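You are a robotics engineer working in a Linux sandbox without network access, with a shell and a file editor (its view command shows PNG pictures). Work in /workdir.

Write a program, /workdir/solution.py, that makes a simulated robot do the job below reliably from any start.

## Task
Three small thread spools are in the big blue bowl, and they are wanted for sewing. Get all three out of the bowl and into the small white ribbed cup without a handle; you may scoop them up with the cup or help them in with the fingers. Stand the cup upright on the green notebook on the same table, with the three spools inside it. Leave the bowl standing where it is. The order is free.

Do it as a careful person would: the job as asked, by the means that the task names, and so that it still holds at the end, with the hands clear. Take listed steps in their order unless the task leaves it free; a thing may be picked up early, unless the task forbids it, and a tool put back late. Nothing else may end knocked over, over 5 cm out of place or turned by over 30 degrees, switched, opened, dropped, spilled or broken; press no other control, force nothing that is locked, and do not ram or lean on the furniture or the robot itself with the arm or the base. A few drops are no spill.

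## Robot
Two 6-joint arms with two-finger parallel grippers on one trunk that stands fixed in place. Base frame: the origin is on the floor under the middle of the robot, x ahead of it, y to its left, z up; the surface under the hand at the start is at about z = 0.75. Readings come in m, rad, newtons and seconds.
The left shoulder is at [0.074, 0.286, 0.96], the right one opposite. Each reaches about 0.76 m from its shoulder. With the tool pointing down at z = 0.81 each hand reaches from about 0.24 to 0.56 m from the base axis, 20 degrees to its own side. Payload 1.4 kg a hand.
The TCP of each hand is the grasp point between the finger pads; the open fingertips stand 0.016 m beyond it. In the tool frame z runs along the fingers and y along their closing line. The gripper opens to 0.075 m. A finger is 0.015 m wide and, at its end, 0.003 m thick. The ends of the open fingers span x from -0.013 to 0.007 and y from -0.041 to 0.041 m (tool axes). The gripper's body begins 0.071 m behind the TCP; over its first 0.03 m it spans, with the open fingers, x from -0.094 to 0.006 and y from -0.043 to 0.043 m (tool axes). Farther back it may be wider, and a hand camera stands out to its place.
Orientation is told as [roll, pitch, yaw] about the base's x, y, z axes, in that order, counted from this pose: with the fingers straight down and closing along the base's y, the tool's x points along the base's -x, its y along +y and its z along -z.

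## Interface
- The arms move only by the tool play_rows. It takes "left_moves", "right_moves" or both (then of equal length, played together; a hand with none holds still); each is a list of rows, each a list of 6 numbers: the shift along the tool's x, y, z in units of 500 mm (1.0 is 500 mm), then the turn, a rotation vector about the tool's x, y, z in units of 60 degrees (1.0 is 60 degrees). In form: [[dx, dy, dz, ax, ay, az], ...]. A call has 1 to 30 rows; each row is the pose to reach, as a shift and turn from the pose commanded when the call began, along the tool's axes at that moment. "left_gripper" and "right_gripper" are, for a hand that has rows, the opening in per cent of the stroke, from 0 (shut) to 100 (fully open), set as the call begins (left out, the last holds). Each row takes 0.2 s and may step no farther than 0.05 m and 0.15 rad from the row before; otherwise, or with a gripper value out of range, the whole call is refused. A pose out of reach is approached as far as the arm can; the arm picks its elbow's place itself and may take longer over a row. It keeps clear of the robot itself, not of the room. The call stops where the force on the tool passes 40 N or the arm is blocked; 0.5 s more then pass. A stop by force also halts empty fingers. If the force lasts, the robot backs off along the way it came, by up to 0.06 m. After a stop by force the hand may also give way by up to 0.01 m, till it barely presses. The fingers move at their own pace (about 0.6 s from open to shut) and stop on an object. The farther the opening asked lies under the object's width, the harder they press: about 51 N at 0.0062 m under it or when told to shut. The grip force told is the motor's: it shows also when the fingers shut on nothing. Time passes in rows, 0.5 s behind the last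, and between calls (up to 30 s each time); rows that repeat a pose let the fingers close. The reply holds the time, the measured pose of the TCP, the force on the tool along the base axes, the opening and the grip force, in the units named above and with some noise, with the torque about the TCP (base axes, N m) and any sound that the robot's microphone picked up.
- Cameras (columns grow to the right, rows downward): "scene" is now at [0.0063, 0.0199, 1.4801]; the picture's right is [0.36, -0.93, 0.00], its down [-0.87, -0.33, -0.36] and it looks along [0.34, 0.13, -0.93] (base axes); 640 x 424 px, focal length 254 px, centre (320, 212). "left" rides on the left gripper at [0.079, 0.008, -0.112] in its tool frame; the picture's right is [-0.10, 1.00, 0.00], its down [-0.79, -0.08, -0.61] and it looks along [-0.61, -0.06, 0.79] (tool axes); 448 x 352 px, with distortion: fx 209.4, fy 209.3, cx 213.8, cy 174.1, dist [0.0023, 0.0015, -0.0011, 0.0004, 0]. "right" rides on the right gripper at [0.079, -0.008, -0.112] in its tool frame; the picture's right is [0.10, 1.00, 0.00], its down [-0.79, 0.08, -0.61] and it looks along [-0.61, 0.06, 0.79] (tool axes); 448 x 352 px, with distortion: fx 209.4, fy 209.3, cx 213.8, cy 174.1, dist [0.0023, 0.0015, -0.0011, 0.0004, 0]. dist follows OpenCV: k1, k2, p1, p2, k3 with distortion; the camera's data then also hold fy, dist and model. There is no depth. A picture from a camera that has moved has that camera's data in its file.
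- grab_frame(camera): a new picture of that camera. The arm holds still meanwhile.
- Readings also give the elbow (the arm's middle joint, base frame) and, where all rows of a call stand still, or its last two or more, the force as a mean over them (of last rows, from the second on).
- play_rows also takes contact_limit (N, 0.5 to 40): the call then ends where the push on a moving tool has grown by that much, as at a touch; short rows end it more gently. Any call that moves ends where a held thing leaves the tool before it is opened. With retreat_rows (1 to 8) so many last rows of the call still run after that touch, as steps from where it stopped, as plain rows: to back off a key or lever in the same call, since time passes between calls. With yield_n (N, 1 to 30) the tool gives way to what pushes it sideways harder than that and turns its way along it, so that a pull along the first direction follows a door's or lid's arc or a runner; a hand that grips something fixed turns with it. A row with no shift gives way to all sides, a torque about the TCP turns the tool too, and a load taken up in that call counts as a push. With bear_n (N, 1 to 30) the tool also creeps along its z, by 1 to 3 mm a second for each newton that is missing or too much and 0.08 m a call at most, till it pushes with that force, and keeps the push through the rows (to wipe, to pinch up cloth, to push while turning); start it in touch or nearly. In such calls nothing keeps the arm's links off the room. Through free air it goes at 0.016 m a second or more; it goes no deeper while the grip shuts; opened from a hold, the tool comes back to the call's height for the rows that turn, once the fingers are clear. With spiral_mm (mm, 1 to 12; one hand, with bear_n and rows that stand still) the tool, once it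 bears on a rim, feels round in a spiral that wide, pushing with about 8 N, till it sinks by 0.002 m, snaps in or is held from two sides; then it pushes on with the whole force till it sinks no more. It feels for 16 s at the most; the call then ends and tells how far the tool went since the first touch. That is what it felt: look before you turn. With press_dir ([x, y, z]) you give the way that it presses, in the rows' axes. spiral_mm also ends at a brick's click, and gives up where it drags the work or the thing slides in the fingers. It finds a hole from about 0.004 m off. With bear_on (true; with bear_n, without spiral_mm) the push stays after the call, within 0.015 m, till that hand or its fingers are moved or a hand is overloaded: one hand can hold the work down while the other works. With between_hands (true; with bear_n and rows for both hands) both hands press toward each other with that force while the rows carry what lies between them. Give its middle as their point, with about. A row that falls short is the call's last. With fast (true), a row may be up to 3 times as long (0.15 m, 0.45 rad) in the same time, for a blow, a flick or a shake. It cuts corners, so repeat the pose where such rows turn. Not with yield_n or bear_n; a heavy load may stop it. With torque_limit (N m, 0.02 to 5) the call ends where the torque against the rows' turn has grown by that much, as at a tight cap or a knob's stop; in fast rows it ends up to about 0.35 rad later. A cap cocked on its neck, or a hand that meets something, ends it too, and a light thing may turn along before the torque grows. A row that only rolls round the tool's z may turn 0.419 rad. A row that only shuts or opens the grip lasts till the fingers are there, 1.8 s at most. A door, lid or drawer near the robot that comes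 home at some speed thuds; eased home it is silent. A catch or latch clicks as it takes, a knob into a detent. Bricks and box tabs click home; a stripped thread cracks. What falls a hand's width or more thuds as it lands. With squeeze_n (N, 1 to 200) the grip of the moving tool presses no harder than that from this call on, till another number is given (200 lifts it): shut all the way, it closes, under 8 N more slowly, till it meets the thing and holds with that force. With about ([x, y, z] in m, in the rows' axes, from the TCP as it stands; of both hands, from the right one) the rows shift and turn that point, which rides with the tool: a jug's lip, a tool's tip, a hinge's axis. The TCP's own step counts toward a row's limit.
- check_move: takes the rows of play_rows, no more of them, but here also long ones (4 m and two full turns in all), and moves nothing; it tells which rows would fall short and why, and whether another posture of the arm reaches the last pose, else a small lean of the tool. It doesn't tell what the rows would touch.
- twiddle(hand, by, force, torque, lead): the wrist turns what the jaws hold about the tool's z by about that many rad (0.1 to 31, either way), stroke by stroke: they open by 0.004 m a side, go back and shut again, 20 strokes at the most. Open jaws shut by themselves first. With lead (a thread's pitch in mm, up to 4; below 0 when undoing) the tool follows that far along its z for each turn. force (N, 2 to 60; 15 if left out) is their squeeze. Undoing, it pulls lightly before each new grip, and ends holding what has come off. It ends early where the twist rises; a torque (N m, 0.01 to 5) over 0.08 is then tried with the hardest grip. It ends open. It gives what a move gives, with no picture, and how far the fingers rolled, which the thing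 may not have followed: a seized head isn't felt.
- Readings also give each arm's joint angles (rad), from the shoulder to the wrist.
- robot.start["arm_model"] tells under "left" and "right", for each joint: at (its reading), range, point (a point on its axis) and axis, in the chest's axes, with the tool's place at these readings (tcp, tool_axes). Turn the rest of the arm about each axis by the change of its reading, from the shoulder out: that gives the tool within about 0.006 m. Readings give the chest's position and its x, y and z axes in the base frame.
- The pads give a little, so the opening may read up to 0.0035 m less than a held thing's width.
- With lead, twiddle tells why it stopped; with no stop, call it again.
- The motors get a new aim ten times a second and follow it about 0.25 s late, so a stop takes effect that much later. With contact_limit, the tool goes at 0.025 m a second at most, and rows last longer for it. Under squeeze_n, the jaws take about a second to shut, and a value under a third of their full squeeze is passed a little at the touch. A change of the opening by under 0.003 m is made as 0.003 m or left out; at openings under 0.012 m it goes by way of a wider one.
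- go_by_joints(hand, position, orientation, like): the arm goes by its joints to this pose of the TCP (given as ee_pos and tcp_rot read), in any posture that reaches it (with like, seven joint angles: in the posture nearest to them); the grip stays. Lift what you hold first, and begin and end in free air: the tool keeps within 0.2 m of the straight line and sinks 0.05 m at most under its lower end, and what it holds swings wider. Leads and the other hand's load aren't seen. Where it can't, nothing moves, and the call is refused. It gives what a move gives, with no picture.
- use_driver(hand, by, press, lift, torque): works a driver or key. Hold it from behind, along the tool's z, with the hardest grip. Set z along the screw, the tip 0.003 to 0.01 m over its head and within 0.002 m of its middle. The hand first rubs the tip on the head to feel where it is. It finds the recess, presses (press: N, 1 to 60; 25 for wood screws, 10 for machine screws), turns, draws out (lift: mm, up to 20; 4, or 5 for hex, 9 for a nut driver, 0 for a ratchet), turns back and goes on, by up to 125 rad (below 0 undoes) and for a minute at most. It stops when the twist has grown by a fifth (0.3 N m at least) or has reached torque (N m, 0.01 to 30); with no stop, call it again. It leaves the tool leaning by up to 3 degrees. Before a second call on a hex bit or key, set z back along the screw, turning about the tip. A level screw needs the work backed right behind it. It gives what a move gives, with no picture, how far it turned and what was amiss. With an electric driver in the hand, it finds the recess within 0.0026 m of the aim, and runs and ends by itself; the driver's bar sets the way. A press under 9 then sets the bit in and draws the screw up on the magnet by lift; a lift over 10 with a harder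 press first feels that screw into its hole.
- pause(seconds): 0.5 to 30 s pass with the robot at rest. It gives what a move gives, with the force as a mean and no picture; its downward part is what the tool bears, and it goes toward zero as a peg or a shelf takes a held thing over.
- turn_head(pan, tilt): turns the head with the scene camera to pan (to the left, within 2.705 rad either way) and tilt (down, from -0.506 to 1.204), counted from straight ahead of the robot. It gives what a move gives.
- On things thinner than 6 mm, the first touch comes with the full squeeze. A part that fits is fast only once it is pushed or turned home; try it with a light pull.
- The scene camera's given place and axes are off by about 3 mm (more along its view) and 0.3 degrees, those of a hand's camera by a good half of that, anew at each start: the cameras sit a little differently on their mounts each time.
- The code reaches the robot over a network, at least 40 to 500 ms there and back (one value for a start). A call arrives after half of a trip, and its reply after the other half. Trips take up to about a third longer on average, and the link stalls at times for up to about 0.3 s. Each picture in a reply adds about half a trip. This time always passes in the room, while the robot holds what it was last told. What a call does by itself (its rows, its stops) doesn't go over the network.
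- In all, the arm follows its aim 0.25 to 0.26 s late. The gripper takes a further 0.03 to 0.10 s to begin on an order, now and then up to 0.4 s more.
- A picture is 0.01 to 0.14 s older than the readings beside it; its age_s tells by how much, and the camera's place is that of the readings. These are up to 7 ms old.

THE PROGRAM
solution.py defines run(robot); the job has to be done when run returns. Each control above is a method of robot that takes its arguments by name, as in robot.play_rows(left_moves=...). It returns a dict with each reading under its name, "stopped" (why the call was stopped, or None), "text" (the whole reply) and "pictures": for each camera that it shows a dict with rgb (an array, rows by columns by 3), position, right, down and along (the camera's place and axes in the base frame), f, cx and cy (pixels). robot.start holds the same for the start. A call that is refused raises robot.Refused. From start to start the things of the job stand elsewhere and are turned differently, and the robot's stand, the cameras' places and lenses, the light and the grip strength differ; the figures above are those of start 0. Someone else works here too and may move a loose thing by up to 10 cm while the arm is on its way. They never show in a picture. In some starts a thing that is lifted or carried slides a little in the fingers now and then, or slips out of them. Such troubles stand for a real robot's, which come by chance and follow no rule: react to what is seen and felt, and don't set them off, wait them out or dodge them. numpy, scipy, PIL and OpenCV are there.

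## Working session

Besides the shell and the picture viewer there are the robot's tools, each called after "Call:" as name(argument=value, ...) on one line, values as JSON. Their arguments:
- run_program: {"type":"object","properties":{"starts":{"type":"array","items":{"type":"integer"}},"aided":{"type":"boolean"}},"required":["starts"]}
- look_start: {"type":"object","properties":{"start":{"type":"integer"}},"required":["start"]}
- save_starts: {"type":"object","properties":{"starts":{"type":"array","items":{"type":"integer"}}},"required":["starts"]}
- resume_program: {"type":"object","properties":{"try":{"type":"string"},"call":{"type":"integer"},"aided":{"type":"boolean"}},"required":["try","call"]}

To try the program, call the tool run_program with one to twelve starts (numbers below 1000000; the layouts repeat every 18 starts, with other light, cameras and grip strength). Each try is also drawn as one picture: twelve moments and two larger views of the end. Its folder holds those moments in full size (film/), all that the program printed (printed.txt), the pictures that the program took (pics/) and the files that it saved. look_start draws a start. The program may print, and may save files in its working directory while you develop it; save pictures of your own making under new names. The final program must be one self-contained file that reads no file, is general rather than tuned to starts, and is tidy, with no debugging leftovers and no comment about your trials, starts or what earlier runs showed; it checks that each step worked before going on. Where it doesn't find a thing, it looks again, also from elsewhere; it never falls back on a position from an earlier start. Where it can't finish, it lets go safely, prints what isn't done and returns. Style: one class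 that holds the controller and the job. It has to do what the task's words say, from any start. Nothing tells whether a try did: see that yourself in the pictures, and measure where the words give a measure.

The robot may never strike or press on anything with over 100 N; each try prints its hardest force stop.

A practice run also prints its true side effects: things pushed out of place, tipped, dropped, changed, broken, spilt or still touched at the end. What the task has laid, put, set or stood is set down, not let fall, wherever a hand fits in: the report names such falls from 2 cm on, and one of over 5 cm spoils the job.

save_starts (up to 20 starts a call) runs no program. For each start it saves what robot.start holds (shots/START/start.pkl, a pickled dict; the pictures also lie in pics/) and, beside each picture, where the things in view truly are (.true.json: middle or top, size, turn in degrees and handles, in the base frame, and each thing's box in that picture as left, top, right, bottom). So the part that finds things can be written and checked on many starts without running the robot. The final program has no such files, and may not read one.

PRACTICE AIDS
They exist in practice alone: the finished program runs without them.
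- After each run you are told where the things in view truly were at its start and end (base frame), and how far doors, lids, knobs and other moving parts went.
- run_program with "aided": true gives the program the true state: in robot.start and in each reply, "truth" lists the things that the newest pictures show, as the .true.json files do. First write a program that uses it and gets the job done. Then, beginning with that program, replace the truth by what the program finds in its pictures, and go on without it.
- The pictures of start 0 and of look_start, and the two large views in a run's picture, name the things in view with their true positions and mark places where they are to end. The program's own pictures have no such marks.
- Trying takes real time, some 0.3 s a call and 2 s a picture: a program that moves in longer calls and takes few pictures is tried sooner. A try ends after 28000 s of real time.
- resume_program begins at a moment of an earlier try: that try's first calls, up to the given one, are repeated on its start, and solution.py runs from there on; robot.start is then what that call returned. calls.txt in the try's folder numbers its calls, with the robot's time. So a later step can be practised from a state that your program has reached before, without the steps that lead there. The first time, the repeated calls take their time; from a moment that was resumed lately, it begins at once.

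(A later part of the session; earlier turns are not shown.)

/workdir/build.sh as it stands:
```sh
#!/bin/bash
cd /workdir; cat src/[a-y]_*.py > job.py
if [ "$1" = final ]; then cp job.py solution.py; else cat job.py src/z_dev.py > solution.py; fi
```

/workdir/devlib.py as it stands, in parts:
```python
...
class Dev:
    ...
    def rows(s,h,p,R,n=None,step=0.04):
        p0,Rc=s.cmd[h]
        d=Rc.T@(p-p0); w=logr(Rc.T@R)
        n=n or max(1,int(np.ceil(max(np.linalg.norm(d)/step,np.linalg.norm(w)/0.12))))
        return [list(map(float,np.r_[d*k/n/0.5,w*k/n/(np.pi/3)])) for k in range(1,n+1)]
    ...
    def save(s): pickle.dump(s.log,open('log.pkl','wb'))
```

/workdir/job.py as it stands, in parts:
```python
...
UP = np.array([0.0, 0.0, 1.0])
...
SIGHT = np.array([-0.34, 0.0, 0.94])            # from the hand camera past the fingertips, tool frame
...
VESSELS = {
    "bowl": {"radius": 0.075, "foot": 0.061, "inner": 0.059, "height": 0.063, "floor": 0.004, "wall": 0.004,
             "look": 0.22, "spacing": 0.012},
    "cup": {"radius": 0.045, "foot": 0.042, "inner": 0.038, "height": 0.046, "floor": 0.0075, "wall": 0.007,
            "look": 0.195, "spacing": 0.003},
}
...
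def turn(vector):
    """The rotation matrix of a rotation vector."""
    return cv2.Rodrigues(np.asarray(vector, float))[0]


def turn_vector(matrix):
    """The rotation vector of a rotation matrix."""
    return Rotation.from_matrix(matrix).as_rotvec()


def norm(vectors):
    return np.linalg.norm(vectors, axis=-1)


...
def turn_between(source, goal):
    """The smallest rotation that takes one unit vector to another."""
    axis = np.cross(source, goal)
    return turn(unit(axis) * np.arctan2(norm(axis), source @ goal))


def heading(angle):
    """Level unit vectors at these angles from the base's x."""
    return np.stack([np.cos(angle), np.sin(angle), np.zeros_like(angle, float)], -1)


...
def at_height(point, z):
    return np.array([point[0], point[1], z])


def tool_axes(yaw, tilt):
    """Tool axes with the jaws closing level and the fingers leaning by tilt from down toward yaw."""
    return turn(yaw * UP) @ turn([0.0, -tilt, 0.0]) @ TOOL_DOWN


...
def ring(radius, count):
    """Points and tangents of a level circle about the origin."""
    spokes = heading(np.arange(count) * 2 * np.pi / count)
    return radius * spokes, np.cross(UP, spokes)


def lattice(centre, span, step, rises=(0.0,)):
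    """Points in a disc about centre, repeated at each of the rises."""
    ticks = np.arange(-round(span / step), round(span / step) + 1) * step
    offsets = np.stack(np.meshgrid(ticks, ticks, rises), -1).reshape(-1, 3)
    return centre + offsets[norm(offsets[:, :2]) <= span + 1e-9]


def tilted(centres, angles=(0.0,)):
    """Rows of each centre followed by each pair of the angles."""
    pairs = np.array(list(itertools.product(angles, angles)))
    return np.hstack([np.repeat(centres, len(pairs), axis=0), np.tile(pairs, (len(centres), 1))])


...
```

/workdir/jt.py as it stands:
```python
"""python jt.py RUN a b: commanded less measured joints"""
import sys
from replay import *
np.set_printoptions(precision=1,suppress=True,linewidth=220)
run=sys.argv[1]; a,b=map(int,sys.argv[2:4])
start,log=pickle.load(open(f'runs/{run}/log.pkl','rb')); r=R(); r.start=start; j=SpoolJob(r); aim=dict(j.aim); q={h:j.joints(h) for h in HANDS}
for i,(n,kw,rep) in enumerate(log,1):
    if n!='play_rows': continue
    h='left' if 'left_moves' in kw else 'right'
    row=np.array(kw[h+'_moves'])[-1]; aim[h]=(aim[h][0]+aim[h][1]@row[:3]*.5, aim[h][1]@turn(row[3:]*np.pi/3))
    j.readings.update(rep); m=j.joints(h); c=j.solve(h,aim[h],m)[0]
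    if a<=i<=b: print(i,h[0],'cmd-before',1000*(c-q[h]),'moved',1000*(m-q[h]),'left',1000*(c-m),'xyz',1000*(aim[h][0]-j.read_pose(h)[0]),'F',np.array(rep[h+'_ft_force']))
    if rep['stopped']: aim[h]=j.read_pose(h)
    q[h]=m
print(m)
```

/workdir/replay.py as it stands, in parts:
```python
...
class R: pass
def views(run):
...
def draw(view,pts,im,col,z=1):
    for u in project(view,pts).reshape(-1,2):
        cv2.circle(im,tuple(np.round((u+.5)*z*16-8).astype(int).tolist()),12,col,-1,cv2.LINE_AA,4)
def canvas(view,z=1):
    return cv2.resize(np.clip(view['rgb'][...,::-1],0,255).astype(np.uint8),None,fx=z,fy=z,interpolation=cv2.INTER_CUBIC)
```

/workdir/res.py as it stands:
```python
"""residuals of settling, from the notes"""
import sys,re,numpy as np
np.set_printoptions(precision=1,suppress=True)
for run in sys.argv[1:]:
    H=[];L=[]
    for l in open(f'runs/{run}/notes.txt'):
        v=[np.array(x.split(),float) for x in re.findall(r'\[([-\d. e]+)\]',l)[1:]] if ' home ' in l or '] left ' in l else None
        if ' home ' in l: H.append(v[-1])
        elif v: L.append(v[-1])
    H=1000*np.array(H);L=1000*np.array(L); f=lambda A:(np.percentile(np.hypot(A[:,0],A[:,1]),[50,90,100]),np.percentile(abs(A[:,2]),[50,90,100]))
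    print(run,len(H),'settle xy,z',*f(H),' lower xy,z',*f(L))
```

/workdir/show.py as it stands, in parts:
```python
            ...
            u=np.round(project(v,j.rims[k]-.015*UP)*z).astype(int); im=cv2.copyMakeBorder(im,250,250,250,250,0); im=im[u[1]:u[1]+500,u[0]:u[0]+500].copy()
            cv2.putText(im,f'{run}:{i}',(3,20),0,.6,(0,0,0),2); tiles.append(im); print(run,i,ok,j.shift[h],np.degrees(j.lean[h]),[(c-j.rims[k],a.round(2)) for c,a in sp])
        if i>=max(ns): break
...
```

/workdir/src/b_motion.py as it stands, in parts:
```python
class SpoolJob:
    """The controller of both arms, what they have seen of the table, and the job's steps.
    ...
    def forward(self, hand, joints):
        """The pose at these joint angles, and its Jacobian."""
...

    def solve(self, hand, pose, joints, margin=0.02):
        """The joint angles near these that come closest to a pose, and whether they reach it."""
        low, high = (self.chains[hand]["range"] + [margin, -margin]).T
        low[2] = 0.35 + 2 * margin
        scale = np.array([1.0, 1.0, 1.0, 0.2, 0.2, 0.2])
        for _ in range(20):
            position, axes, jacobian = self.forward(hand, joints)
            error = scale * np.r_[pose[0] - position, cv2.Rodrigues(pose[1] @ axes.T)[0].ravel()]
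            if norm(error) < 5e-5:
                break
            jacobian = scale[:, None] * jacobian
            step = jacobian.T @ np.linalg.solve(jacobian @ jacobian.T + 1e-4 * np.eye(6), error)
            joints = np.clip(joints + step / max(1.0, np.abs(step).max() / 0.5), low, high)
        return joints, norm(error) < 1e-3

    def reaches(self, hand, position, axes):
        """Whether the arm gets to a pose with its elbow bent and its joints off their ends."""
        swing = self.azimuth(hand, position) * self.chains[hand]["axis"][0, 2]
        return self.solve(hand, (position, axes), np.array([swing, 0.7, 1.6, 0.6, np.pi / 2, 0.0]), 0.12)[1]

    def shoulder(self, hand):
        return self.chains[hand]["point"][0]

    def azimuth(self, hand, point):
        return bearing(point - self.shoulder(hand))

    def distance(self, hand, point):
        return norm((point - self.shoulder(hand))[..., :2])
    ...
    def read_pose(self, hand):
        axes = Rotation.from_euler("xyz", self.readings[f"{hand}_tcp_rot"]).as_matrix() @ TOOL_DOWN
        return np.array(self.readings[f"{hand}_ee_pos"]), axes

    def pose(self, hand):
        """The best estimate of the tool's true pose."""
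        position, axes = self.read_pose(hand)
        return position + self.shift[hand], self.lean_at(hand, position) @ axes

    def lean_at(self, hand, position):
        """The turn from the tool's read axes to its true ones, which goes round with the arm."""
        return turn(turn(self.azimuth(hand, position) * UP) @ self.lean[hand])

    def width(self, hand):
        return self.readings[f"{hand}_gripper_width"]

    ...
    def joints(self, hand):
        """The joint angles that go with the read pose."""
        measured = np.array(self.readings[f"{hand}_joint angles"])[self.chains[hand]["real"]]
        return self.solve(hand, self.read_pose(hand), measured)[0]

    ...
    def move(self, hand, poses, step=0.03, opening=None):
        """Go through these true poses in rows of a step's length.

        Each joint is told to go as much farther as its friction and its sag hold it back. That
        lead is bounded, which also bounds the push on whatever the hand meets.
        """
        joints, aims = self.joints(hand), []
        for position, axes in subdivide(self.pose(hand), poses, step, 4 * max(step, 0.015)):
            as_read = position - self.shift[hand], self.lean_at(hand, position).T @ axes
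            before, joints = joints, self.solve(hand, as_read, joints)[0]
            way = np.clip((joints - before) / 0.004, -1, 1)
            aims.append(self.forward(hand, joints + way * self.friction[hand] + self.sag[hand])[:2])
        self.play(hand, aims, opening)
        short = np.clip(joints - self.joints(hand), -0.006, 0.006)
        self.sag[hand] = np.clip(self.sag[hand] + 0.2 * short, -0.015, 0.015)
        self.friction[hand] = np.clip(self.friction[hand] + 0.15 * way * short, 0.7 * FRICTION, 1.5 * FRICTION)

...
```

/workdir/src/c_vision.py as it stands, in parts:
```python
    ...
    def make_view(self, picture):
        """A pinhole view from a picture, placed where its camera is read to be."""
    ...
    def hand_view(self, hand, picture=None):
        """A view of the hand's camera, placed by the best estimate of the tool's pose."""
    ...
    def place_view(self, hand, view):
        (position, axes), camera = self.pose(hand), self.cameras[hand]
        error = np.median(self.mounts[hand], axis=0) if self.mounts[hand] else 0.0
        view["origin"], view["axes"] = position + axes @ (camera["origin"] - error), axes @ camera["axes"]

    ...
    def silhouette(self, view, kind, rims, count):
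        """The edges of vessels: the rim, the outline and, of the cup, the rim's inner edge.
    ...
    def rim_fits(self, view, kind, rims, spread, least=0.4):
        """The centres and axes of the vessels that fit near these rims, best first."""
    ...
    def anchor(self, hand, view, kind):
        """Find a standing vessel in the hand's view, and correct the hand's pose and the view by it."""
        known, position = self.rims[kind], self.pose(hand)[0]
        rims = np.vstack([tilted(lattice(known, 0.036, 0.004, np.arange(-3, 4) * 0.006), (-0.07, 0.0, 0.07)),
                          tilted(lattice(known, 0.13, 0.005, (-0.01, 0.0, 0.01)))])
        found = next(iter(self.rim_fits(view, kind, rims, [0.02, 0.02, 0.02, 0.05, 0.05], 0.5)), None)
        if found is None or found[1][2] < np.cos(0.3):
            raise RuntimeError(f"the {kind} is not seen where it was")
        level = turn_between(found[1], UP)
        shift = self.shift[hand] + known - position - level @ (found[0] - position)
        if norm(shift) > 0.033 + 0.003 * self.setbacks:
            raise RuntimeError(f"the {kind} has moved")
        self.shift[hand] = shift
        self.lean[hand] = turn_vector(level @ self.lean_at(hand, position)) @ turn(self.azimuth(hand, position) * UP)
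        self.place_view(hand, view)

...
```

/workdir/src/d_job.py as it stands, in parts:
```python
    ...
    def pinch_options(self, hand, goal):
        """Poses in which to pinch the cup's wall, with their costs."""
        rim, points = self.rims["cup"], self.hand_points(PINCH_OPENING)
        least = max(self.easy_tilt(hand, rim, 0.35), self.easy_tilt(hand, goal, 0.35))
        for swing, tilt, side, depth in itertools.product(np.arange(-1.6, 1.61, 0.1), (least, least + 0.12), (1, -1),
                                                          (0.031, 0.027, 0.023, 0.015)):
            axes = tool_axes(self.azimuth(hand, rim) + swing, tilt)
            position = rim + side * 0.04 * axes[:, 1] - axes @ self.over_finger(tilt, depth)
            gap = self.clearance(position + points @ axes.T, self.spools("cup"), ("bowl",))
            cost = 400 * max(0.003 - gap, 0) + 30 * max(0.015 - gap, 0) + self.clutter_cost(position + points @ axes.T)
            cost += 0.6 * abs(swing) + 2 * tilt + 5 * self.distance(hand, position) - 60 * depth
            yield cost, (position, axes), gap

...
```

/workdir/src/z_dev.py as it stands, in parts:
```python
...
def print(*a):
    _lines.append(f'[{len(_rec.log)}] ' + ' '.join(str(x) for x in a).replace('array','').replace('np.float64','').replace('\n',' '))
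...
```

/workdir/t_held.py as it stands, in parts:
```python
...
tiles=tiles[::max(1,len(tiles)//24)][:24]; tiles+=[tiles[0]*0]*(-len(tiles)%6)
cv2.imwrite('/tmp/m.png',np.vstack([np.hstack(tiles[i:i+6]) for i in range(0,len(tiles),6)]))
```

View /workdir/runs/010_start13/film.png

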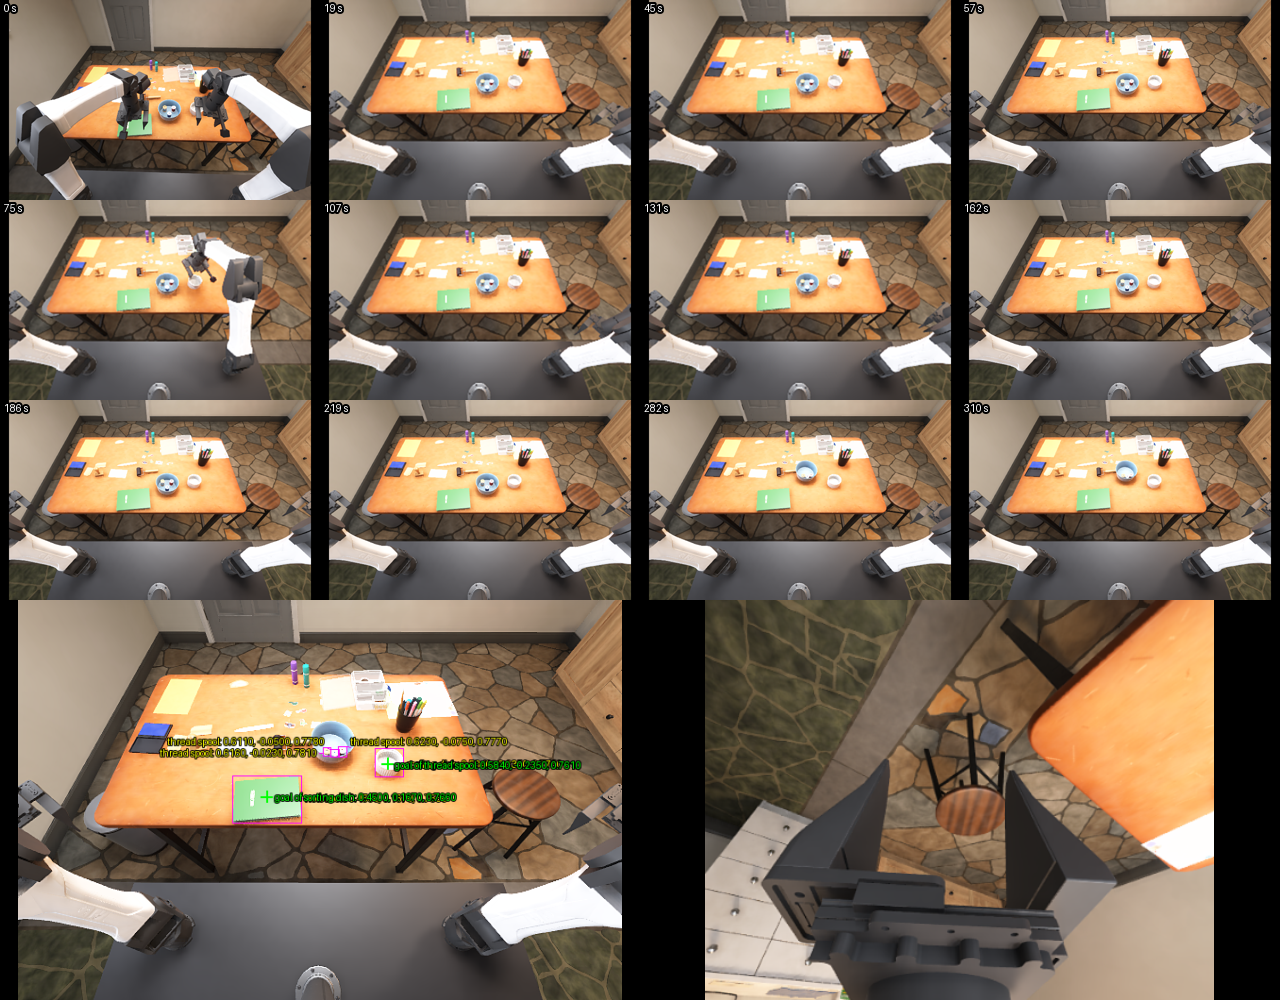

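```bash
cd /workdir && cat > ov2.py <<'EOF'
"""python ov2.py RUN:call,call : anchor from zero, overlay"""
import sys
from replay import *
tiles=[]
for arg in sys.argv[1:]:
    run,ns=arg.split(':'); ns=[int(n) for n in ns.split(',')]
    for i,j,h,pic,tr in views(run):
        v=j.hand_view(h,pic)
        if i in ns:
            k=min([k for k in j.rims if j.rims[k] is not None],key=lambda k:norm((j.rims[k]-j.pose(h)[0])[:2])-VESSELS[k]['radius'])
            j.setbacks=30; j.shift[h]=np.zeros(3); j.lean[h]=np.zeros(3); j.place_view(h,v)
            im=canvas(v); draw(v,j.rims[k]+ring(VESSELS[k]['radius'],40)[0],im,(0,255,0))
            try: ok=j.anchor(h,v,k)
            except RuntimeError as e: ok=e
            draw(v,j.silhouette(v,k,np.r_[j.rims[k],0,0],60)[0],im,(255,0,255))
            cv2.putText(im,f'{run}:{i}',(3,340),0,.6,(0,0,255),2); tiles.append(im); print(run,i,k,ok,round(j.support,2),j.shift[h],np.degrees(j.lean[h]),'mount',j.mounts[h][-1:] ,len(j.mounts[h]))
        if i>=max(ns): break
tiles+=[tiles[0]*0]*(-len(tiles)%3)
cv2.imwrite('/tmp/m.png',np.vstack([np.hstack(tiles[i:i+3]) for i in range(0,len(tiles),3)]))
EOF
python3 ov2.py 010_start13:6,8,12,14,42,50
```

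```text
010_start13 6 cup None 0.93 [-0.0016 -0.0004  0.0106] [ 1.5502 -6.7541  0.    ] mount [array([-0.0012,  0.0008,  0.0007])] 2
010_start13 8 bowl the bowl is not seen where it was 0.37 [0. 0. 0.] [0. 0. 0.] mount [array([-0.0012,  0.0008,  0.0008])] 3
010_start13 12 cup None 0.92 [-0.0024 -0.0007  0.0094] [ 1.0299 -6.1843  0.    ] mount [array([-0.0012,  0.0008,  0.0008])] 4
010_start13 14 bowl the bowl is not seen where it was 0.4 [0. 0. 0.] [0. 0. 0.] mount [array([-0.0012,  0.0008,  0.0008])] 5
010_start13 42 cup None 0.71 [-0.0367 -0.0059 -0.0064] [ 1.1981 -4.4384  0.    ] mount [array([-0.0012,  0.0008,  0.0009])] 13
010_start13 50 cup the cup is not seen where it was 0.25 [0. 0. 0.] [0. 0. 0.] mount [array([-0.0012,  0.0008,  0.0011])] 16
```

View /tmp/m.png

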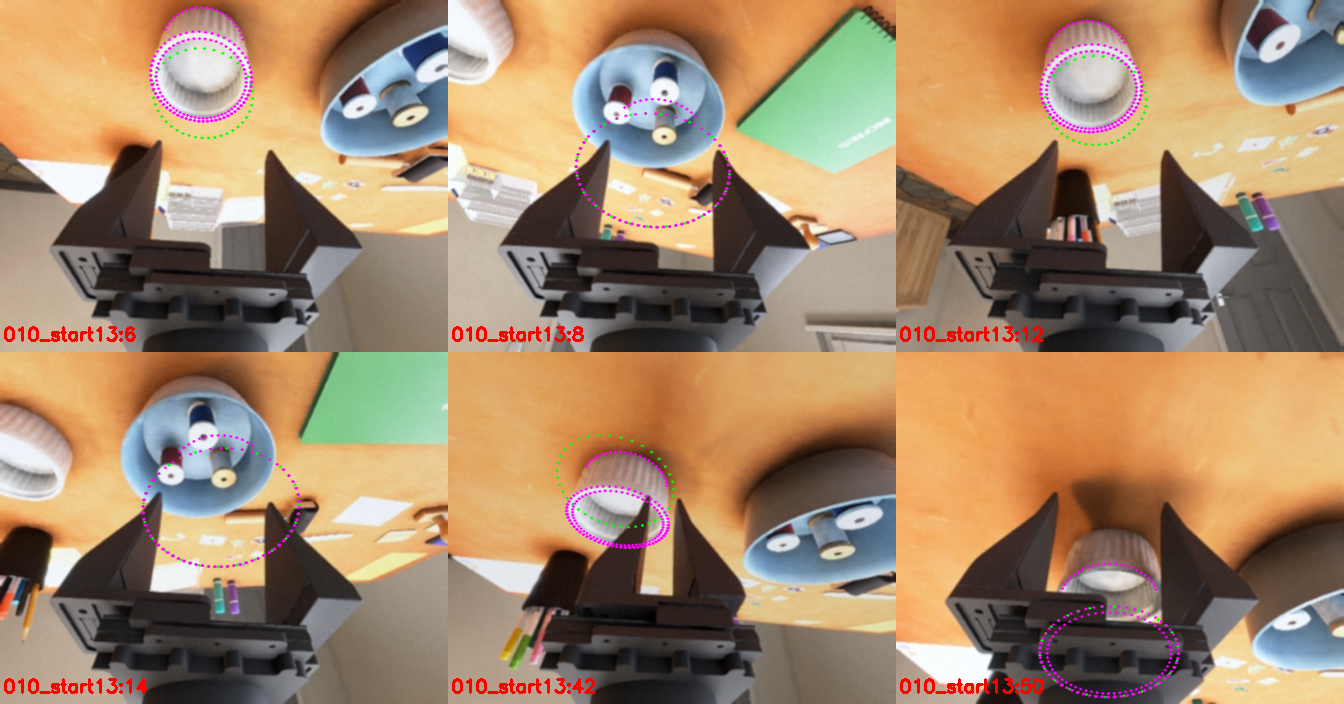

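```bash
cd /workdir && cat > lag.py <<'EOF'
import sys
from replay import *
np.set_printoptions(precision=1,suppress=True,linewidth=220)
for run in sys.argv[1:]:
    D=[]
    for i,j,h,pic,tr in views(run):
        p,A=j.read_pose(h); c=j.cameras[h]; v=j.make_view(pic)
        D.append((i,1000*norm(v['origin']-p-A@c['origin']),np.degrees(norm(turn_vector(v['axes']@(A@c['axes']).T))),pic.get('age_s',0)))
    D=np.array(D); print(run,np.percentile(D[:,1],[50,90,100]),np.percentile(D[:,2],[50,90,100]),[tuple(d.round(1).tolist()) for d in D if d[1]>2][:8])
EOF
python3 lag.py 010_start{13,1,9,12,14,15,16,17}; python3 jt.py 010_start13 5 14;  python3 -c "
import pickle; l=pickle.load(open('runs/010_start13/log.pkl','rb'))[1]; print(l[6][2]['text'][:1200]); print(l[7][2].keys(), l[7][2]['text'], l[7][2]['pictures']['right'].keys()); print(l[6][1])"
```

```text
010_start13 [1.2 1.9 2.9] [0.1 0.3 0.8] [(32.0, 2.9, 0.5, 0.1), (50.0, 2.8, 0.5, 0.0), (62.0, 2.6, 0.8, 0.0), (80.0, 2.2, 0.3, 0.0), (115.0, 2.2, 0.2, 0.0)]
010_start1 [0.7 1.6 2.2] [0.1 0.1 0.4] [(92.0, 2.0, 0.4, 0.0), (150.0, 2.2, 0.1, 0.0)]
010_start9 [0.9 1.7 2.4] [0.1 0.1 0.2] [(113.0, 2.0, 0.2, 0.1), (116.0, 2.4, 0.2, 0.1), (124.0, 2.0, 0.1, 0.1), (182.0, 2.3, 0.2, 0.1), (200.0, 2.0, 0.1, 0.1)]
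010_start12 [1.  1.7 2.8] [0.1 0.1 0.3] [(134.0, 2.7, 0.1, 0.1), (136.0, 2.8, 0.1, 0.1), (142.0, 2.5, 0.1, 0.1)]
010_start14 [1.1 1.8 3. ] [0.1 0.2 0.2] [(117.0, 3.0, 0.2, 0.0), (121.0, 2.7, 0.1, 0.0), (128.0, 3.0, 0.1, 0.0), (185.0, 2.2, 0.2, 0.0)]
010_start15 [0.8 1.4 2.1] [0.1 0.2 0.2] [(120.0, 2.1, 0.2, 0.0)]
010_start16 [1.  1.5 2.9] [0.1 0.2 0.2] [(112.0, 2.1, 0.2, 0.0), (116.0, 2.9, 0.2, 0.0), (124.0, 2.8, 0.1, 0.0), (177.0, 2.2, 0.1, 0.0)]
010_start17 [1.3 2.1 3.1] [0.1 0.2 0.4] [(85.0, 2.0, 0.4, 0.1), (113.0, 2.8, 0.1, 0.0), (117.0, 2.3, 0.2, 0.0), (121.0, 2.7, 0.2, 0.0), (130.0, 3.1, 0.1, 0.0), (188.0, 2.2, 0.2, 0.1)]
5 r cmd-before [1091.2  843.5 -844.7 -253.8   -1.1    7.2] moved [1090.1  831.2 -855.8 -244.4   -0.8    5.7] left [ 1.1 12.3 11.1 -9.3 -0.3  1.5] xyz [-1.4  0.5 -8.9] F [3.4 0.3 1.2]
7 r cmd-before [ 348.1  229.3 -373.7  315.7   24.2  -10.1] moved [ 347.3  243.8 -373.7  340.7   22.9  -11.3] left [  0.8 -14.5   0.  -25.    1.3   1.2] xyz [3.7 2.2 2.6] F [-0.9 -1.6 -0.2]
9 r cmd-before [-1443.6 -1057.9  1216.    -96.5   -27.1    -5.6] moved [-1444.7 -1086.1  1251.3  -129.    -26.      0.4] left [  1.1  28.2 -35.4  32.5  -1.1  -5.9] xyz [ 0.9 -0.9  1.7] F [-2.4  5.2 -2.9]
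11 r cmd-before [1056.4  846.6 -847.9 -231.7   -7.4  371.4] moved [1056.9  839.3 -845.7 -236.    -8.6  373.4] left [-0.5  7.3 -2.1  4.4  1.2 -2. ] xyz [-1.1 -0.6 -3.1] F [5.3 0.9 0.6]
13 r cmd-before [ 349.4  206.7 -403.7  307.    16.6   -7.6] moved [ 352.4  216.8 -382.9  314.4   12.2   -7.3] left [ -3.  -10.1 -20.8  -7.4   4.4  -0.3] xyz [7.1 1.  9.7] F [3.9 1.8 0.3]
[-1.   0.2  1.6  1.4  1.6  0. ]
time: 15.1
left_ee_pos: [0.2168, 0.5214, 0.9894]
left_tcp_rot: [0.002, 0.005, 0.948]
left_ft_force: [0.0, -1.0, -0.4]
left_ft_torque: [-0.01, 0.04, 0.03]
left_gripper_width: 0.0749
left_finger_force: 0.1
left_joint angles: [-0.951, 0.169, 0.0, 1.604, 1.374, 1.573, -0.003]
left_elbow: [0.0979, 0.3529, 1.22]
right_ee_pos: [0.4936, -0.0735, 0.8568]
right_tcp_rot: [-0.026, -0.07, 0.49]
right_ft_force: [-0.9, -1.6, -0.2]
right_ft_torque: [0.0, 0.04, -0.01]
right_gripper_width: 0.0749
right_finger_force: 0.1
right_joint angles: [0.49, 1.251, 0.0, 0.332, 1.489, 1.597, 0.0]
right_elbow: [0.2988, -0.1721, 1.0431]
right joints allow a turn about the tool's z of: [2.094, -2.094]
chest position: [0.0002, 0.0001, 0.9601]
chest axes: [[1.0, 0.0, 0.0], [0.0, 1.0, 0.0], [0.0, 0.0, 1.0]]
head pan, tilt: [-0.002, 1.049]
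dict_keys(['stopped', 'text', 'taken', 'truth', 'pictures']) taken dict_keys(['position', 'right', 'down', 'along', 'f', 'cx', 'cy', 'fy', 'dist', 'model', 'age_s', 'rgb'])
{'right_moves': [[0.0004710480536622277, 0.05867077786789723, -0.031008216122758638, -0.007391665139548459, -0.01044449849039701, -0.061278848918875854], [0.007752384868920603, 0.1167074445903818, -0.021847988045070668, -0.016675152846183924, 0.003021764073800908, -0.1161173948521656], [0.01493949801429105, 0.17445338700942448, -0.026955798296017963, -0.026194429661086358, 0.009851990226861708, -0.17130883371447325], [0.02143416281286979, 0.23210444367784097, -0.03384150668958266, -0.03492364826692659, 0.013773500691013204, -0.2272566771148071], [0.02805990503580831, 0.28975735335070335, -0.04067795679504402, -0.04395914684337388, 0.01776864994273528, -0.28351514672119266], [0.06498616231848507, 0.308500801062535, -0.01958874761529756, -0.03708690383572788, 0.08503027314806737, -0.31559838133482987], [0.10191241960116193, 0.32724424877436686, 0.0015004615644488705, -0.03015713506398783, 0.15239688108141228, -0.3474504962845434], [0.0974551437958894, 0.3255794936211434, -0.00663951791969349, -0.03272224439110001, 0.14398956317460332, -0.3399553581962313]], 'right_gripper': 100.0}
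```

```bash
cd /workdir && cat > /tmp/wide.py <<'EOF'
import sys
sys.path.insert(0,'/workdir')
from replay import *
np.set_printoptions(precision=3,suppress=True,linewidth=220)
run=sys.argv[1]; last=int(sys.argv[2])
for i,j,h,pic,tr in views(run):
    if i>last: break
    v=j.hand_view(h,pic)
    k=min([k for k in j.rims if j.rims[k] is not None],key=lambda k:norm((j.rims[k]-j.pose(h)[0])[:2])-VESSELS[k]['radius'])
    known=j.rims[k]; pos=j.pose(h)[0]
    rims=tilted(lattice(known,0.09,0.006,np.arange(-4,5)*0.009),(-0.14,0,0.14))
    f=j.rim_fits(v,k,rims,[0.03,0.03,0.03,0.1,0.1],0.1)[0]; level=turn_between(f[1],UP)
    print(i,k,round(j.support,2),'p',pos,'q',j.joints(h),'shift',1000*(known-pos-level@(f[0]-pos)).round(3),'lean',np.degrees(turn_vector(level)@turn(j.azimuth(h,pos)*UP)).round(1))
EOF
python3 /tmp/wide.py 010_start13 50
```

```text
6 cup 0.94 p [ 0.568 -0.227  0.877] q [0.143 0.987 0.764 1.126 1.574 0.012] shift [-2. -0. 11.] lean [ 1.5 -6.7  0. ]
8 bowl 0.88 p [ 0.494 -0.073  0.857] q [0.49  1.231 0.39  1.466 1.597 0.   ] shift [17. 19. 36.] lean [  0.7 -13.    0. ]
12 cup 0.92 p [ 0.57  -0.23   0.871] q [0.103 0.984 0.796 1.101 1.562 0.374] shift [-3. -1.  9.] lean [ 1.  -6.2  0. ]
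14 bowl 0.86 p [ 0.502 -0.067  0.861] q [0.455 1.201 0.413 1.416 1.574 0.367] shift [13. 17. 33.] lean [  0.2 -12.1   0. ]
18 cup 0.93 p [ 0.562 -0.222  0.868] q [ 0.188  0.961  0.853  1.078  1.59  -0.341] shift [-6.  2.  7.] lean [ 1.8 -5.9  0. ]
20 bowl 0.81 p [ 0.518 -0.063  0.884] q [ 0.52   1.14   0.445  1.348  1.608 -0.374] shift [ 8. 18. 32.] lean [  1.2 -11.1   0. ]
24 cup 0.82 p [ 0.572 -0.226  0.878] q [0.143 0.999 0.74  1.124 1.576 0.017] shift [ 1.  2. 15.] lean [ 1.5 -7.3  0. ]
26 bowl 0.9 p [ 0.503 -0.067  0.868] q [0.494 1.218 0.39  1.446 1.599 0.   ] shift [14. 19. 33.] lean [  1.  -11.7   0. ]
30 cup 0.9 p [ 0.574 -0.229  0.877] q [0.102 0.988 0.766 1.113 1.559 0.372] shift [-0. -1. 13.] lean [ 1.  -6.9  0. ]
32 bowl 0.9 p [ 0.502 -0.065  0.867] q [0.462 1.217 0.39  1.449 1.584 0.37 ] shift [19. 19. 38.] lean [  0.3 -12.5   0. ]
36 cup 0.93 p [ 0.563 -0.223  0.872] q [ 0.187  0.962  0.835  1.091  1.589 -0.341] shift [-5.  0.  6.] lean [ 2.  -5.9  0. ]
38 bowl 0.73 p [ 0.52  -0.059  0.889] q [ 0.525  1.177  0.39   1.391  1.609 -0.365] shift [13. 22. 37.] lean [  1.1 -11.2   0. ]
40 cup 0.93 p [ 0.55  -0.25   0.827] q [ 0.143  1.27   0.422  1.406  1.596 -0.384] shift [11.  3. 21.] lean [  1.7 -10.2   0. ]
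42 cup 0.71 p [ 0.561 -0.202  0.829] q [0.207 1.055 0.825 1.044 1.629 0.062] shift [-37.  -6.  -6.] lean [ 1.3 -4.4  0. ]
46 cup 0.87 p [ 0.571 -0.225  0.876] q [0.146 0.997 0.751 1.117 1.575 0.017] shift [-0.  2. 14.] lean [ 1.6 -7.2  0. ]
48 bowl 0.86 p [ 0.499 -0.071  0.854] q [ 0.491  1.199  0.449  1.396  1.601 -0.003] shift [12. 17. 37.] lean [  0.9 -13.3   0. ]
50 cup 0.36 p [ 0.495 -0.255  0.757] q [ 0.112  1.456  0.39   1.516  1.592 -0.014] shift [ 8. -0. 23.] lean [  1.1 -13.1   0. ]
```

```bash
cd /workdir && cat > /tmp/errs.py <<'EOF'
import sys
sys.path.insert(0,'/workdir')
from replay import *
for run in sys.argv[1:]:
    D=[]
    for i,j,h,pic,tr in views(run):
        if j.readings[h+'_finger_force']>5 and j.width(h)<.015: continue
        if j.width(h)<0.07 and i%2: continue
        v=j.hand_view(h,pic)
        k=min([k for k in j.rims if j.rims[k] is not None],key=lambda k:norm((j.rims[k]-j.pose(h)[0])[:2])-VESSELS[k]['radius'])
        known=j.rims[k]; pos=j.pose(h)[0]
        rims=tilted(lattice(known,0.06,0.006,np.arange(-3,4)*0.009),(-0.14,0,0.14))
        f=j.rim_fits(v,k,rims,[0.03,0.03,0.03,0.1,0.1],0.55)
        if not f: continue
        f=f[0]; level=turn_between(f[1],UP); Z=turn(j.azimuth(h,pos)*UP)
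        D.append(np.r_[i,h=='left',j.joints(h),(known-pos-level@(f[0]-pos))@Z,turn_vector(level)@Z])
    np.save(f'/tmp/err_{run}.npy',D)
EOF
(python3 /tmp/errs.py 010_start{1,9,12,13,14} 009_start{0,5} & python3 /tmp/errs.py 010_start{15,16,17} 009_start{7,8,10,11}; wait); cat > /tmp/ep.py <<'EOF'
import glob,numpy as np,cv2
F=sorted(glob.glob('/tmp/err_*.npy')); rng=np.random.default_rng(1); cols=rng.integers(0,220,(len(F),3)).tolist(); rows=[]
for jx in (4,5):
  row=[]
  for name,c,s in (('radial mm',8,1000),('z mm',10,1000),('pitch deg x3',12,57.3*3)):
    im=np.full((400,500,3),255,np.uint8); P=lambda x,y:(int(20+x*230),int(200-4*y))
    for g in np.arange(0,2.1,.25): cv2.line(im,P(g,-50),P(g,50),(225,)*3); cv2.putText(im,f'{g}',P(g,-48),0,.35,(0,0,0))
    for g in range(-50,51,10): cv2.line(im,P(0,g),P(2,g),(225,)*3 if g else (0,0,0))
    for f,col in zip(F,cols):
        for d in np.load(f): cv2.circle(im,P(d[jx],d[c]*s),3,col,1 if d[1] else -1)
    cv2.putText(im,f'{name} vs j{jx-2}',(5,15),0,.5,(0,0,0)); row.append(im)
  rows.append(np.hstack(row))
cv2.imwrite('/tmp/m.png',np.vstack(rows))
EOF
python3 /tmp/ep.py
```

```text
(no output)
```

View /tmp/m.png

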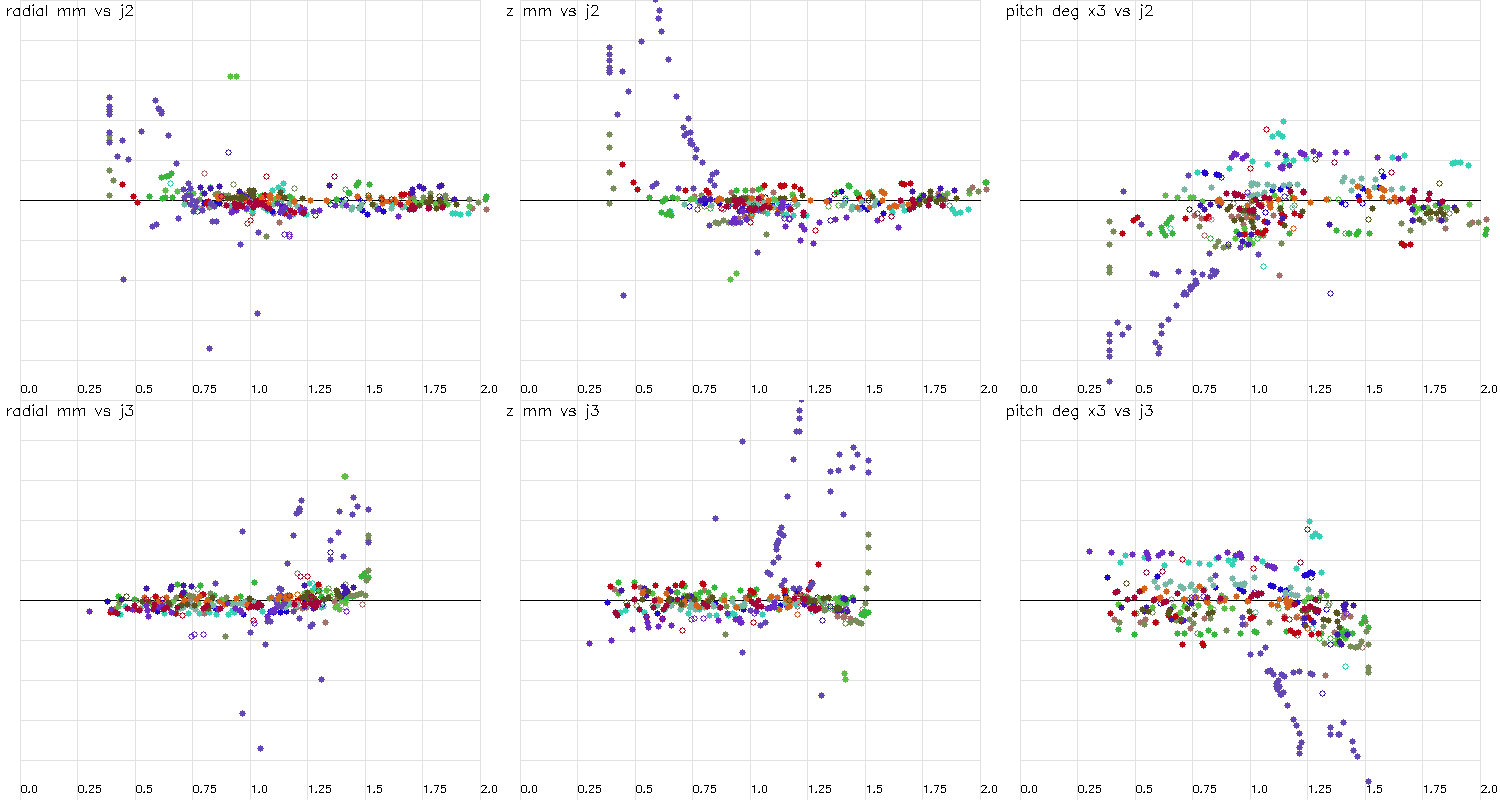

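```bash
cd /workdir && python3 - <<'EOF'
p='src/b_motion.py'; s=open(p).read()
a=s.index('    def solve('); b=s.index('    def shoulder(')
s=s[:a]+'''    def solve(self, hand, pose, joints, margin=0.02):
        """The joint angles near these that come closest to a pose, and whether they reach it.

        The elbow is kept bent, since the readings of a stretched arm are far off. At a limit the
        tool's axes give way before its position does.
        """
        low, high = (self.chains[hand]["range"] + [margin, -margin]).T
        low[2] = 0.65 + 2 * margin
        scale = np.array([1.0, 1.0, 1.0, 0.05, 0.05, 0.05])
        for _ in range(15):
            position, axes, jacobian = self.forward(hand, joints)
            error = scale * np.r_[pose[0] - position, cv2.Rodrigues(pose[1] @ axes.T)[0].ravel()]
            if norm(error) < 1e-5:
                break
            jacobian = scale[:, None] * jacobian
            for _ in range(2):
                step = jacobian.T @ np.linalg.solve(jacobian @ jacobian.T + 1e-5 * np.eye(6), error)
                jacobian = jacobian * np.where(step > 0, joints < high, joints > low)
            joints = np.clip(joints + step / max(1.0, np.abs(step).max() / 0.5), low, high)
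        return joints, norm(error) < 2e-4

    def reaches(self, hand, position, axes):
        """Whether the arm gets to a true pose with its elbow well bent and its joints off their ends."""
        joints = np.array([self.azimuth(hand, position) * self.chains[hand]["axis"][0, 2], 0.7, 1.6, 0.6, np.pi / 2, 0])
        return self.solve(hand, self.as_read(hand, position, axes), joints, 0.12)[1]

'''+s[b:]
s=s.replace('''            as_read = position - self.shift[hand], self.lean_at(hand, position).T @ axes
            before, joints = joints, self.solve(hand, as_read, joints)[0]
''','''            before, joints = joints, self.solve(hand, self.as_read(hand, position, axes), joints)[0]
''')
s=s.replace('''    def lean_at(self''','''    def as_read(self, hand, position, axes):
        """What the motors read when the tool is at a true pose."""
        return position - self.shift[hand], self.lean_at(hand, position).T @ axes

    def lean_at(self''')
open(p,'w').write(s)
p='src/c_vision.py'; s=open(p).read()
s=s.replace("if norm(shift) > 0.033 + 0.003 * self.setbacks:","if norm(shift) > 0.035:")
open(p,'w').write(s)
EOF
./build.sh; cat > /tmp/reach.py <<'EOF'
import sys,time
sys.path.insert(0,'/workdir')
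from replay import *
np.set_printoptions(precision=3,suppress=True,linewidth=220)
r=R(); r.start=pickle.load(open('shots/0/start.pkl','rb')); j=SpoolJob(r); h='right'; j.hand_view(h,r.start['pictures'][h])
T=np.arange(-.15,1.2,.15); print('tilt',T); t0=time.time(); n=0
def far(f):
    global n
    best=0
    for d in np.arange(.3,.76,.005):
        n+=1
        if j.reaches(h,*f(at_height(j.shoulder(h)+d*heading(0.2),0))): best=d
    return best
for z in (.79,.87):
    for sw in (0,.8): print('z',z,'swing',sw,np.array([far(lambda p:(p+z*UP,tool_axes(0.2+sw,t))) for t in T]))
for k in VESSELS:
    ahead=j.cameras[h]['origin']+VESSELS[k]['look']*SIGHT
    print('look',k,np.array([far(lambda p:(p+(.75+VESSELS[k]['height'])*UP-tool_axes(.2,t)@ahead,tool_axes(.2,t))) for t in T]),ahead)
print((time.time()-t0)/n)
q=np.array([0.2,.9,.9,1.1,1.57,0]); 
for d in (.45,.5,.55,.6,.65):
    g=(at_height(j.shoulder(h)+d*heading(.2),.86),tool_axes(.2,0.)); qq,ok=j.solve(h,g,q); p,A,_=j.forward(h,qq); print(d,ok,qq,p-g[0],turn_vector(A@g[1].T))
EOF
python3 /tmp/reach.py
```

```text
tilt [-0.15  0.    0.15  0.3   0.45  0.6   0.75  0.9   1.05]
z 0.79 swing 0 [0.425 0.46  0.495 0.53  0.57  0.605 0.64  0.67  0.695]
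z 0.79 swing 0.8 [0.445 0.47  0.495 0.52  0.55  0.57  0.595 0.62  0.64 ]
z 0.87 swing 0 [0.405 0.44  0.475 0.51  0.55  0.59  0.625 0.66  0.69 ]
z 0.87 swing 0.8 [0.43  0.45  0.475 0.505 0.53  0.555 0.58  0.605 0.63 ]
look bowl [0.35  0.42  0.47  0.52  0.575 0.63  0.68  0.73  0.755] [ 0.006 -0.008  0.095]
look cup [0.385 0.425 0.47  0.52  0.57  0.62  0.665 0.71  0.745] [ 0.014 -0.008  0.071]
0.001425888323361555
0.45 True [0.2   0.998 0.824 1.32  1.571 0.   ] [-0. -0. -0.] [ 0. -0.  0.]
0.5 False [0.2   1.061 0.69  1.225 1.571 0.   ] [-0.002 -0.    -0.001] [ 0.033 -0.162  0.   ]
0.55 False [ 0.2    1.07   0.69   1.024  1.571 -0.   ] [-0.003 -0.001 -0.001] [ 0.071 -0.351  0.   ]
0.6 False [ 0.2    1.096  0.69   0.807  1.571 -0.   ] [-0.005 -0.001 -0.001] [ 0.109 -0.537  0.   ]
0.65 False [ 0.2    1.14   0.69   0.569  1.571 -0.   ] [-0.008 -0.002 -0.002] [ 0.147 -0.727  0.   ]
```

```bash
cd /workdir && sed -i 's/(least, least + 0.12), (1, -1),/least + np.arange(3) * 0.12, (1, -1),/' src/d_job.py && ./build.sh; R="010_start1 010_start9 010_start12 010_start14 010_start15 010_start16 010_start17"; for r in $R; do echo "-- $r"; grep -E "Setback|down" runs/$r/notes.txt | cut -c1-100; done; python3 res.py $R; python3 ev.py $R | grep -v "thread spool in hand" | cut -c1-200
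```

```text
-- 010_start1
[49] down [-0.0002 -0.0006 -0.0002] [-0.9, 0.2, 8.5]
[86] down [ 0.0011  0.0012 -0.001 ] [-1.1, -0.2, 6.3]
[126] down [ 0.      0.0005 -0.0004] [-0.5, -1.5, 8.8]
[164] down [ 0.0005 -0.0002 -0.0004] [1.9, 3.9, 8.0]
[216] down [ 0.0049 -0.0008 -0.0071] [-2.4, -1.3, 7.1]
-- 010_start9
[45] down [0.0011 0.0011 0.0017] [-0.2, -1.0, 7.2]
[86] down [ 0.0003  0.0001 -0.0006] [-5.4, -5.2, 6.5]
[94] Setback: the spool is not seen where it was.
[132] down [ 0.0001  0.0003 -0.0005] [1.8, 1.1, 9.1]
[174] down [ 0.0008 -0.0001 -0.0005] [-2.1, -0.4, 9.7]
[221] down [ 0.0016 -0.001  -0.0064] [-3.5, 1.2, 10.9]
-- 010_start12
[52] down [-0.0002 -0.0003 -0.0004] [-0.4, 1.0, 9.7]
[100] down [-0.0004  0.0002 -0.001 ] [-0.9, -1.3, 8.1]
[112] Setback: the spool is not seen where it was.
[149] down [ 0.0003  0.0001 -0.0005] [1.6, 1.4, 7.8]
[188] down [ 0.0002 -0.0002 -0.0007] [2.0, 2.3, 8.7]
[234] down [ 0.0005 -0.0006 -0.004 ] [-2.0, -0.1, 4.5]
-- 010_start14
[6] Setback: the cup has moved.
[57] down [-0.0007 -0.0006  0.0015] [-1.6, -2.8, 8.0]
[96] down [ 0.0002  0.0001 -0.0007] [-0.6, 0.6, 9.1]
[135] down [ 0.0001  0.0003 -0.0005] [2.6, 0.1, 10.4]
[176] down [-0.0003  0.0005 -0.0005] [0.9, 3.3, 9.4]
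[224] down [ 0.0002  0.0001 -0.0026] [-2.0, -1.5, 10.4]
-- 010_start15
[52] down [-0.0009 -0.0006  0.0019] [0.4, 0.7, 8.0]
[91] down [ 0.0001  0.0001 -0.0005] [2.3, 1.8, 8.3]
[128] down [-0.0003 -0.0001 -0.001 ] [-1.2, 0.0, 7.5]
[165] down [-0.0001  0.0001 -0.0005] [1.4, 2.2, 7.8]
[214] down [-0.0001  0.0001 -0.0051] [0.9, -0.8, 11.2]
-- 010_start16
[12] Setback: the cup has moved.
[59] down [ 0.0006 -0.0002  0.0012] [-4.3, -3.1, 6.9]
[94] down [ 0.0002  0.0003 -0.0006] [-0.1, 0.7, 9.6]
[132] down [ 0.      0.0004 -0.0005] [1.1, 0.7, 8.6]
[168] down [ 0.      0.0003 -0.0004] [-0.2, 1.2, 8.6]
[217] down [-0.0001  0.0003 -0.001 ] [-3.0, -0.1, 12.1]
-- 010_start17
[52] down [ 0.0028  0.0025 -0.0015] [-4.2, -2.9, 8.4]
[92] down [ 0.0009 -0.0004 -0.0018] [-2.0, -0.7, 8.1]
[140] down [ 0.0001  0.0001 -0.0036] [2.0, 0.7, 9.1]
[180] down [ 0.0003  0.0002 -0.001 ] [-2.5, -2.8, 8.2]
[231] down [ 0.0002 -0.0007 -0.0061] [-0.8, -1.9, 8.5]
010_start1 19 settle xy,z [0.5 0.9 1.4] [0.6 1.2 1.7]  lower xy,z [0.8 1.1 1.6] [0.7 1.9 2.3]
010_start9 20 settle xy,z [0.6 1.2 3.4] [0.7 1.4 5.9]  lower xy,z [0.9 1.3 1.4] [0.6 1.9 2.6]
010_start12 21 settle xy,z [0.7 1.7 3.4] [0.6 1.3 3.5]  lower xy,z [0.7 1.6 1.8] [0.7 2.  2.9]
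010_start14 19 settle xy,z [0.5 1.3 1.7] [0.7 1.  1.2]  lower xy,z [0.7 1.2 1.3] [0.9 1.8 2. ]
010_start15 21 settle xy,z [0.6 0.9 1.4] [0.6 1.4 1.9]  lower xy,z [1.  1.4 2. ] [0.7 1.5 2. ]
010_start16 19 settle xy,z [0.7 1.  1.4] [0.7 1.3 1.4]  lower xy,z [0.9 1.3 1.4] [0.8 1.7 2.1]
010_start17 21 settle xy,z [0.7 1.6 3.3] [0.6 1.7 2.7]  lower xy,z [0.7 1.2 1.4] [1.1 1.9 2.1]
== 010_start1
== 010_start9
== 010_start12
== 010_start14
5 sorting dish moved [ 0.393 -0.379  0.773] [ 0.037 -0.045  0.   ] tcp [ 0.411 -0.366  0.867]
7 sorting dish moved [ 0.43  -0.424  0.773] [ 0.005 -0.006  0.   ] tcp [ 0.221 -0.518  0.986]
== 010_start15
== 010_start16
11 sorting dish moved [ 0.465 -0.285  0.773] [-0.021  0.055  0.   ] tcp [ 0.458 -0.243  0.842]
13 sorting dish moved [ 0.444 -0.23   0.773] [-0.004  0.013  0.   ] tcp [ 0.46  -0.243  0.896]
== 010_start17
```

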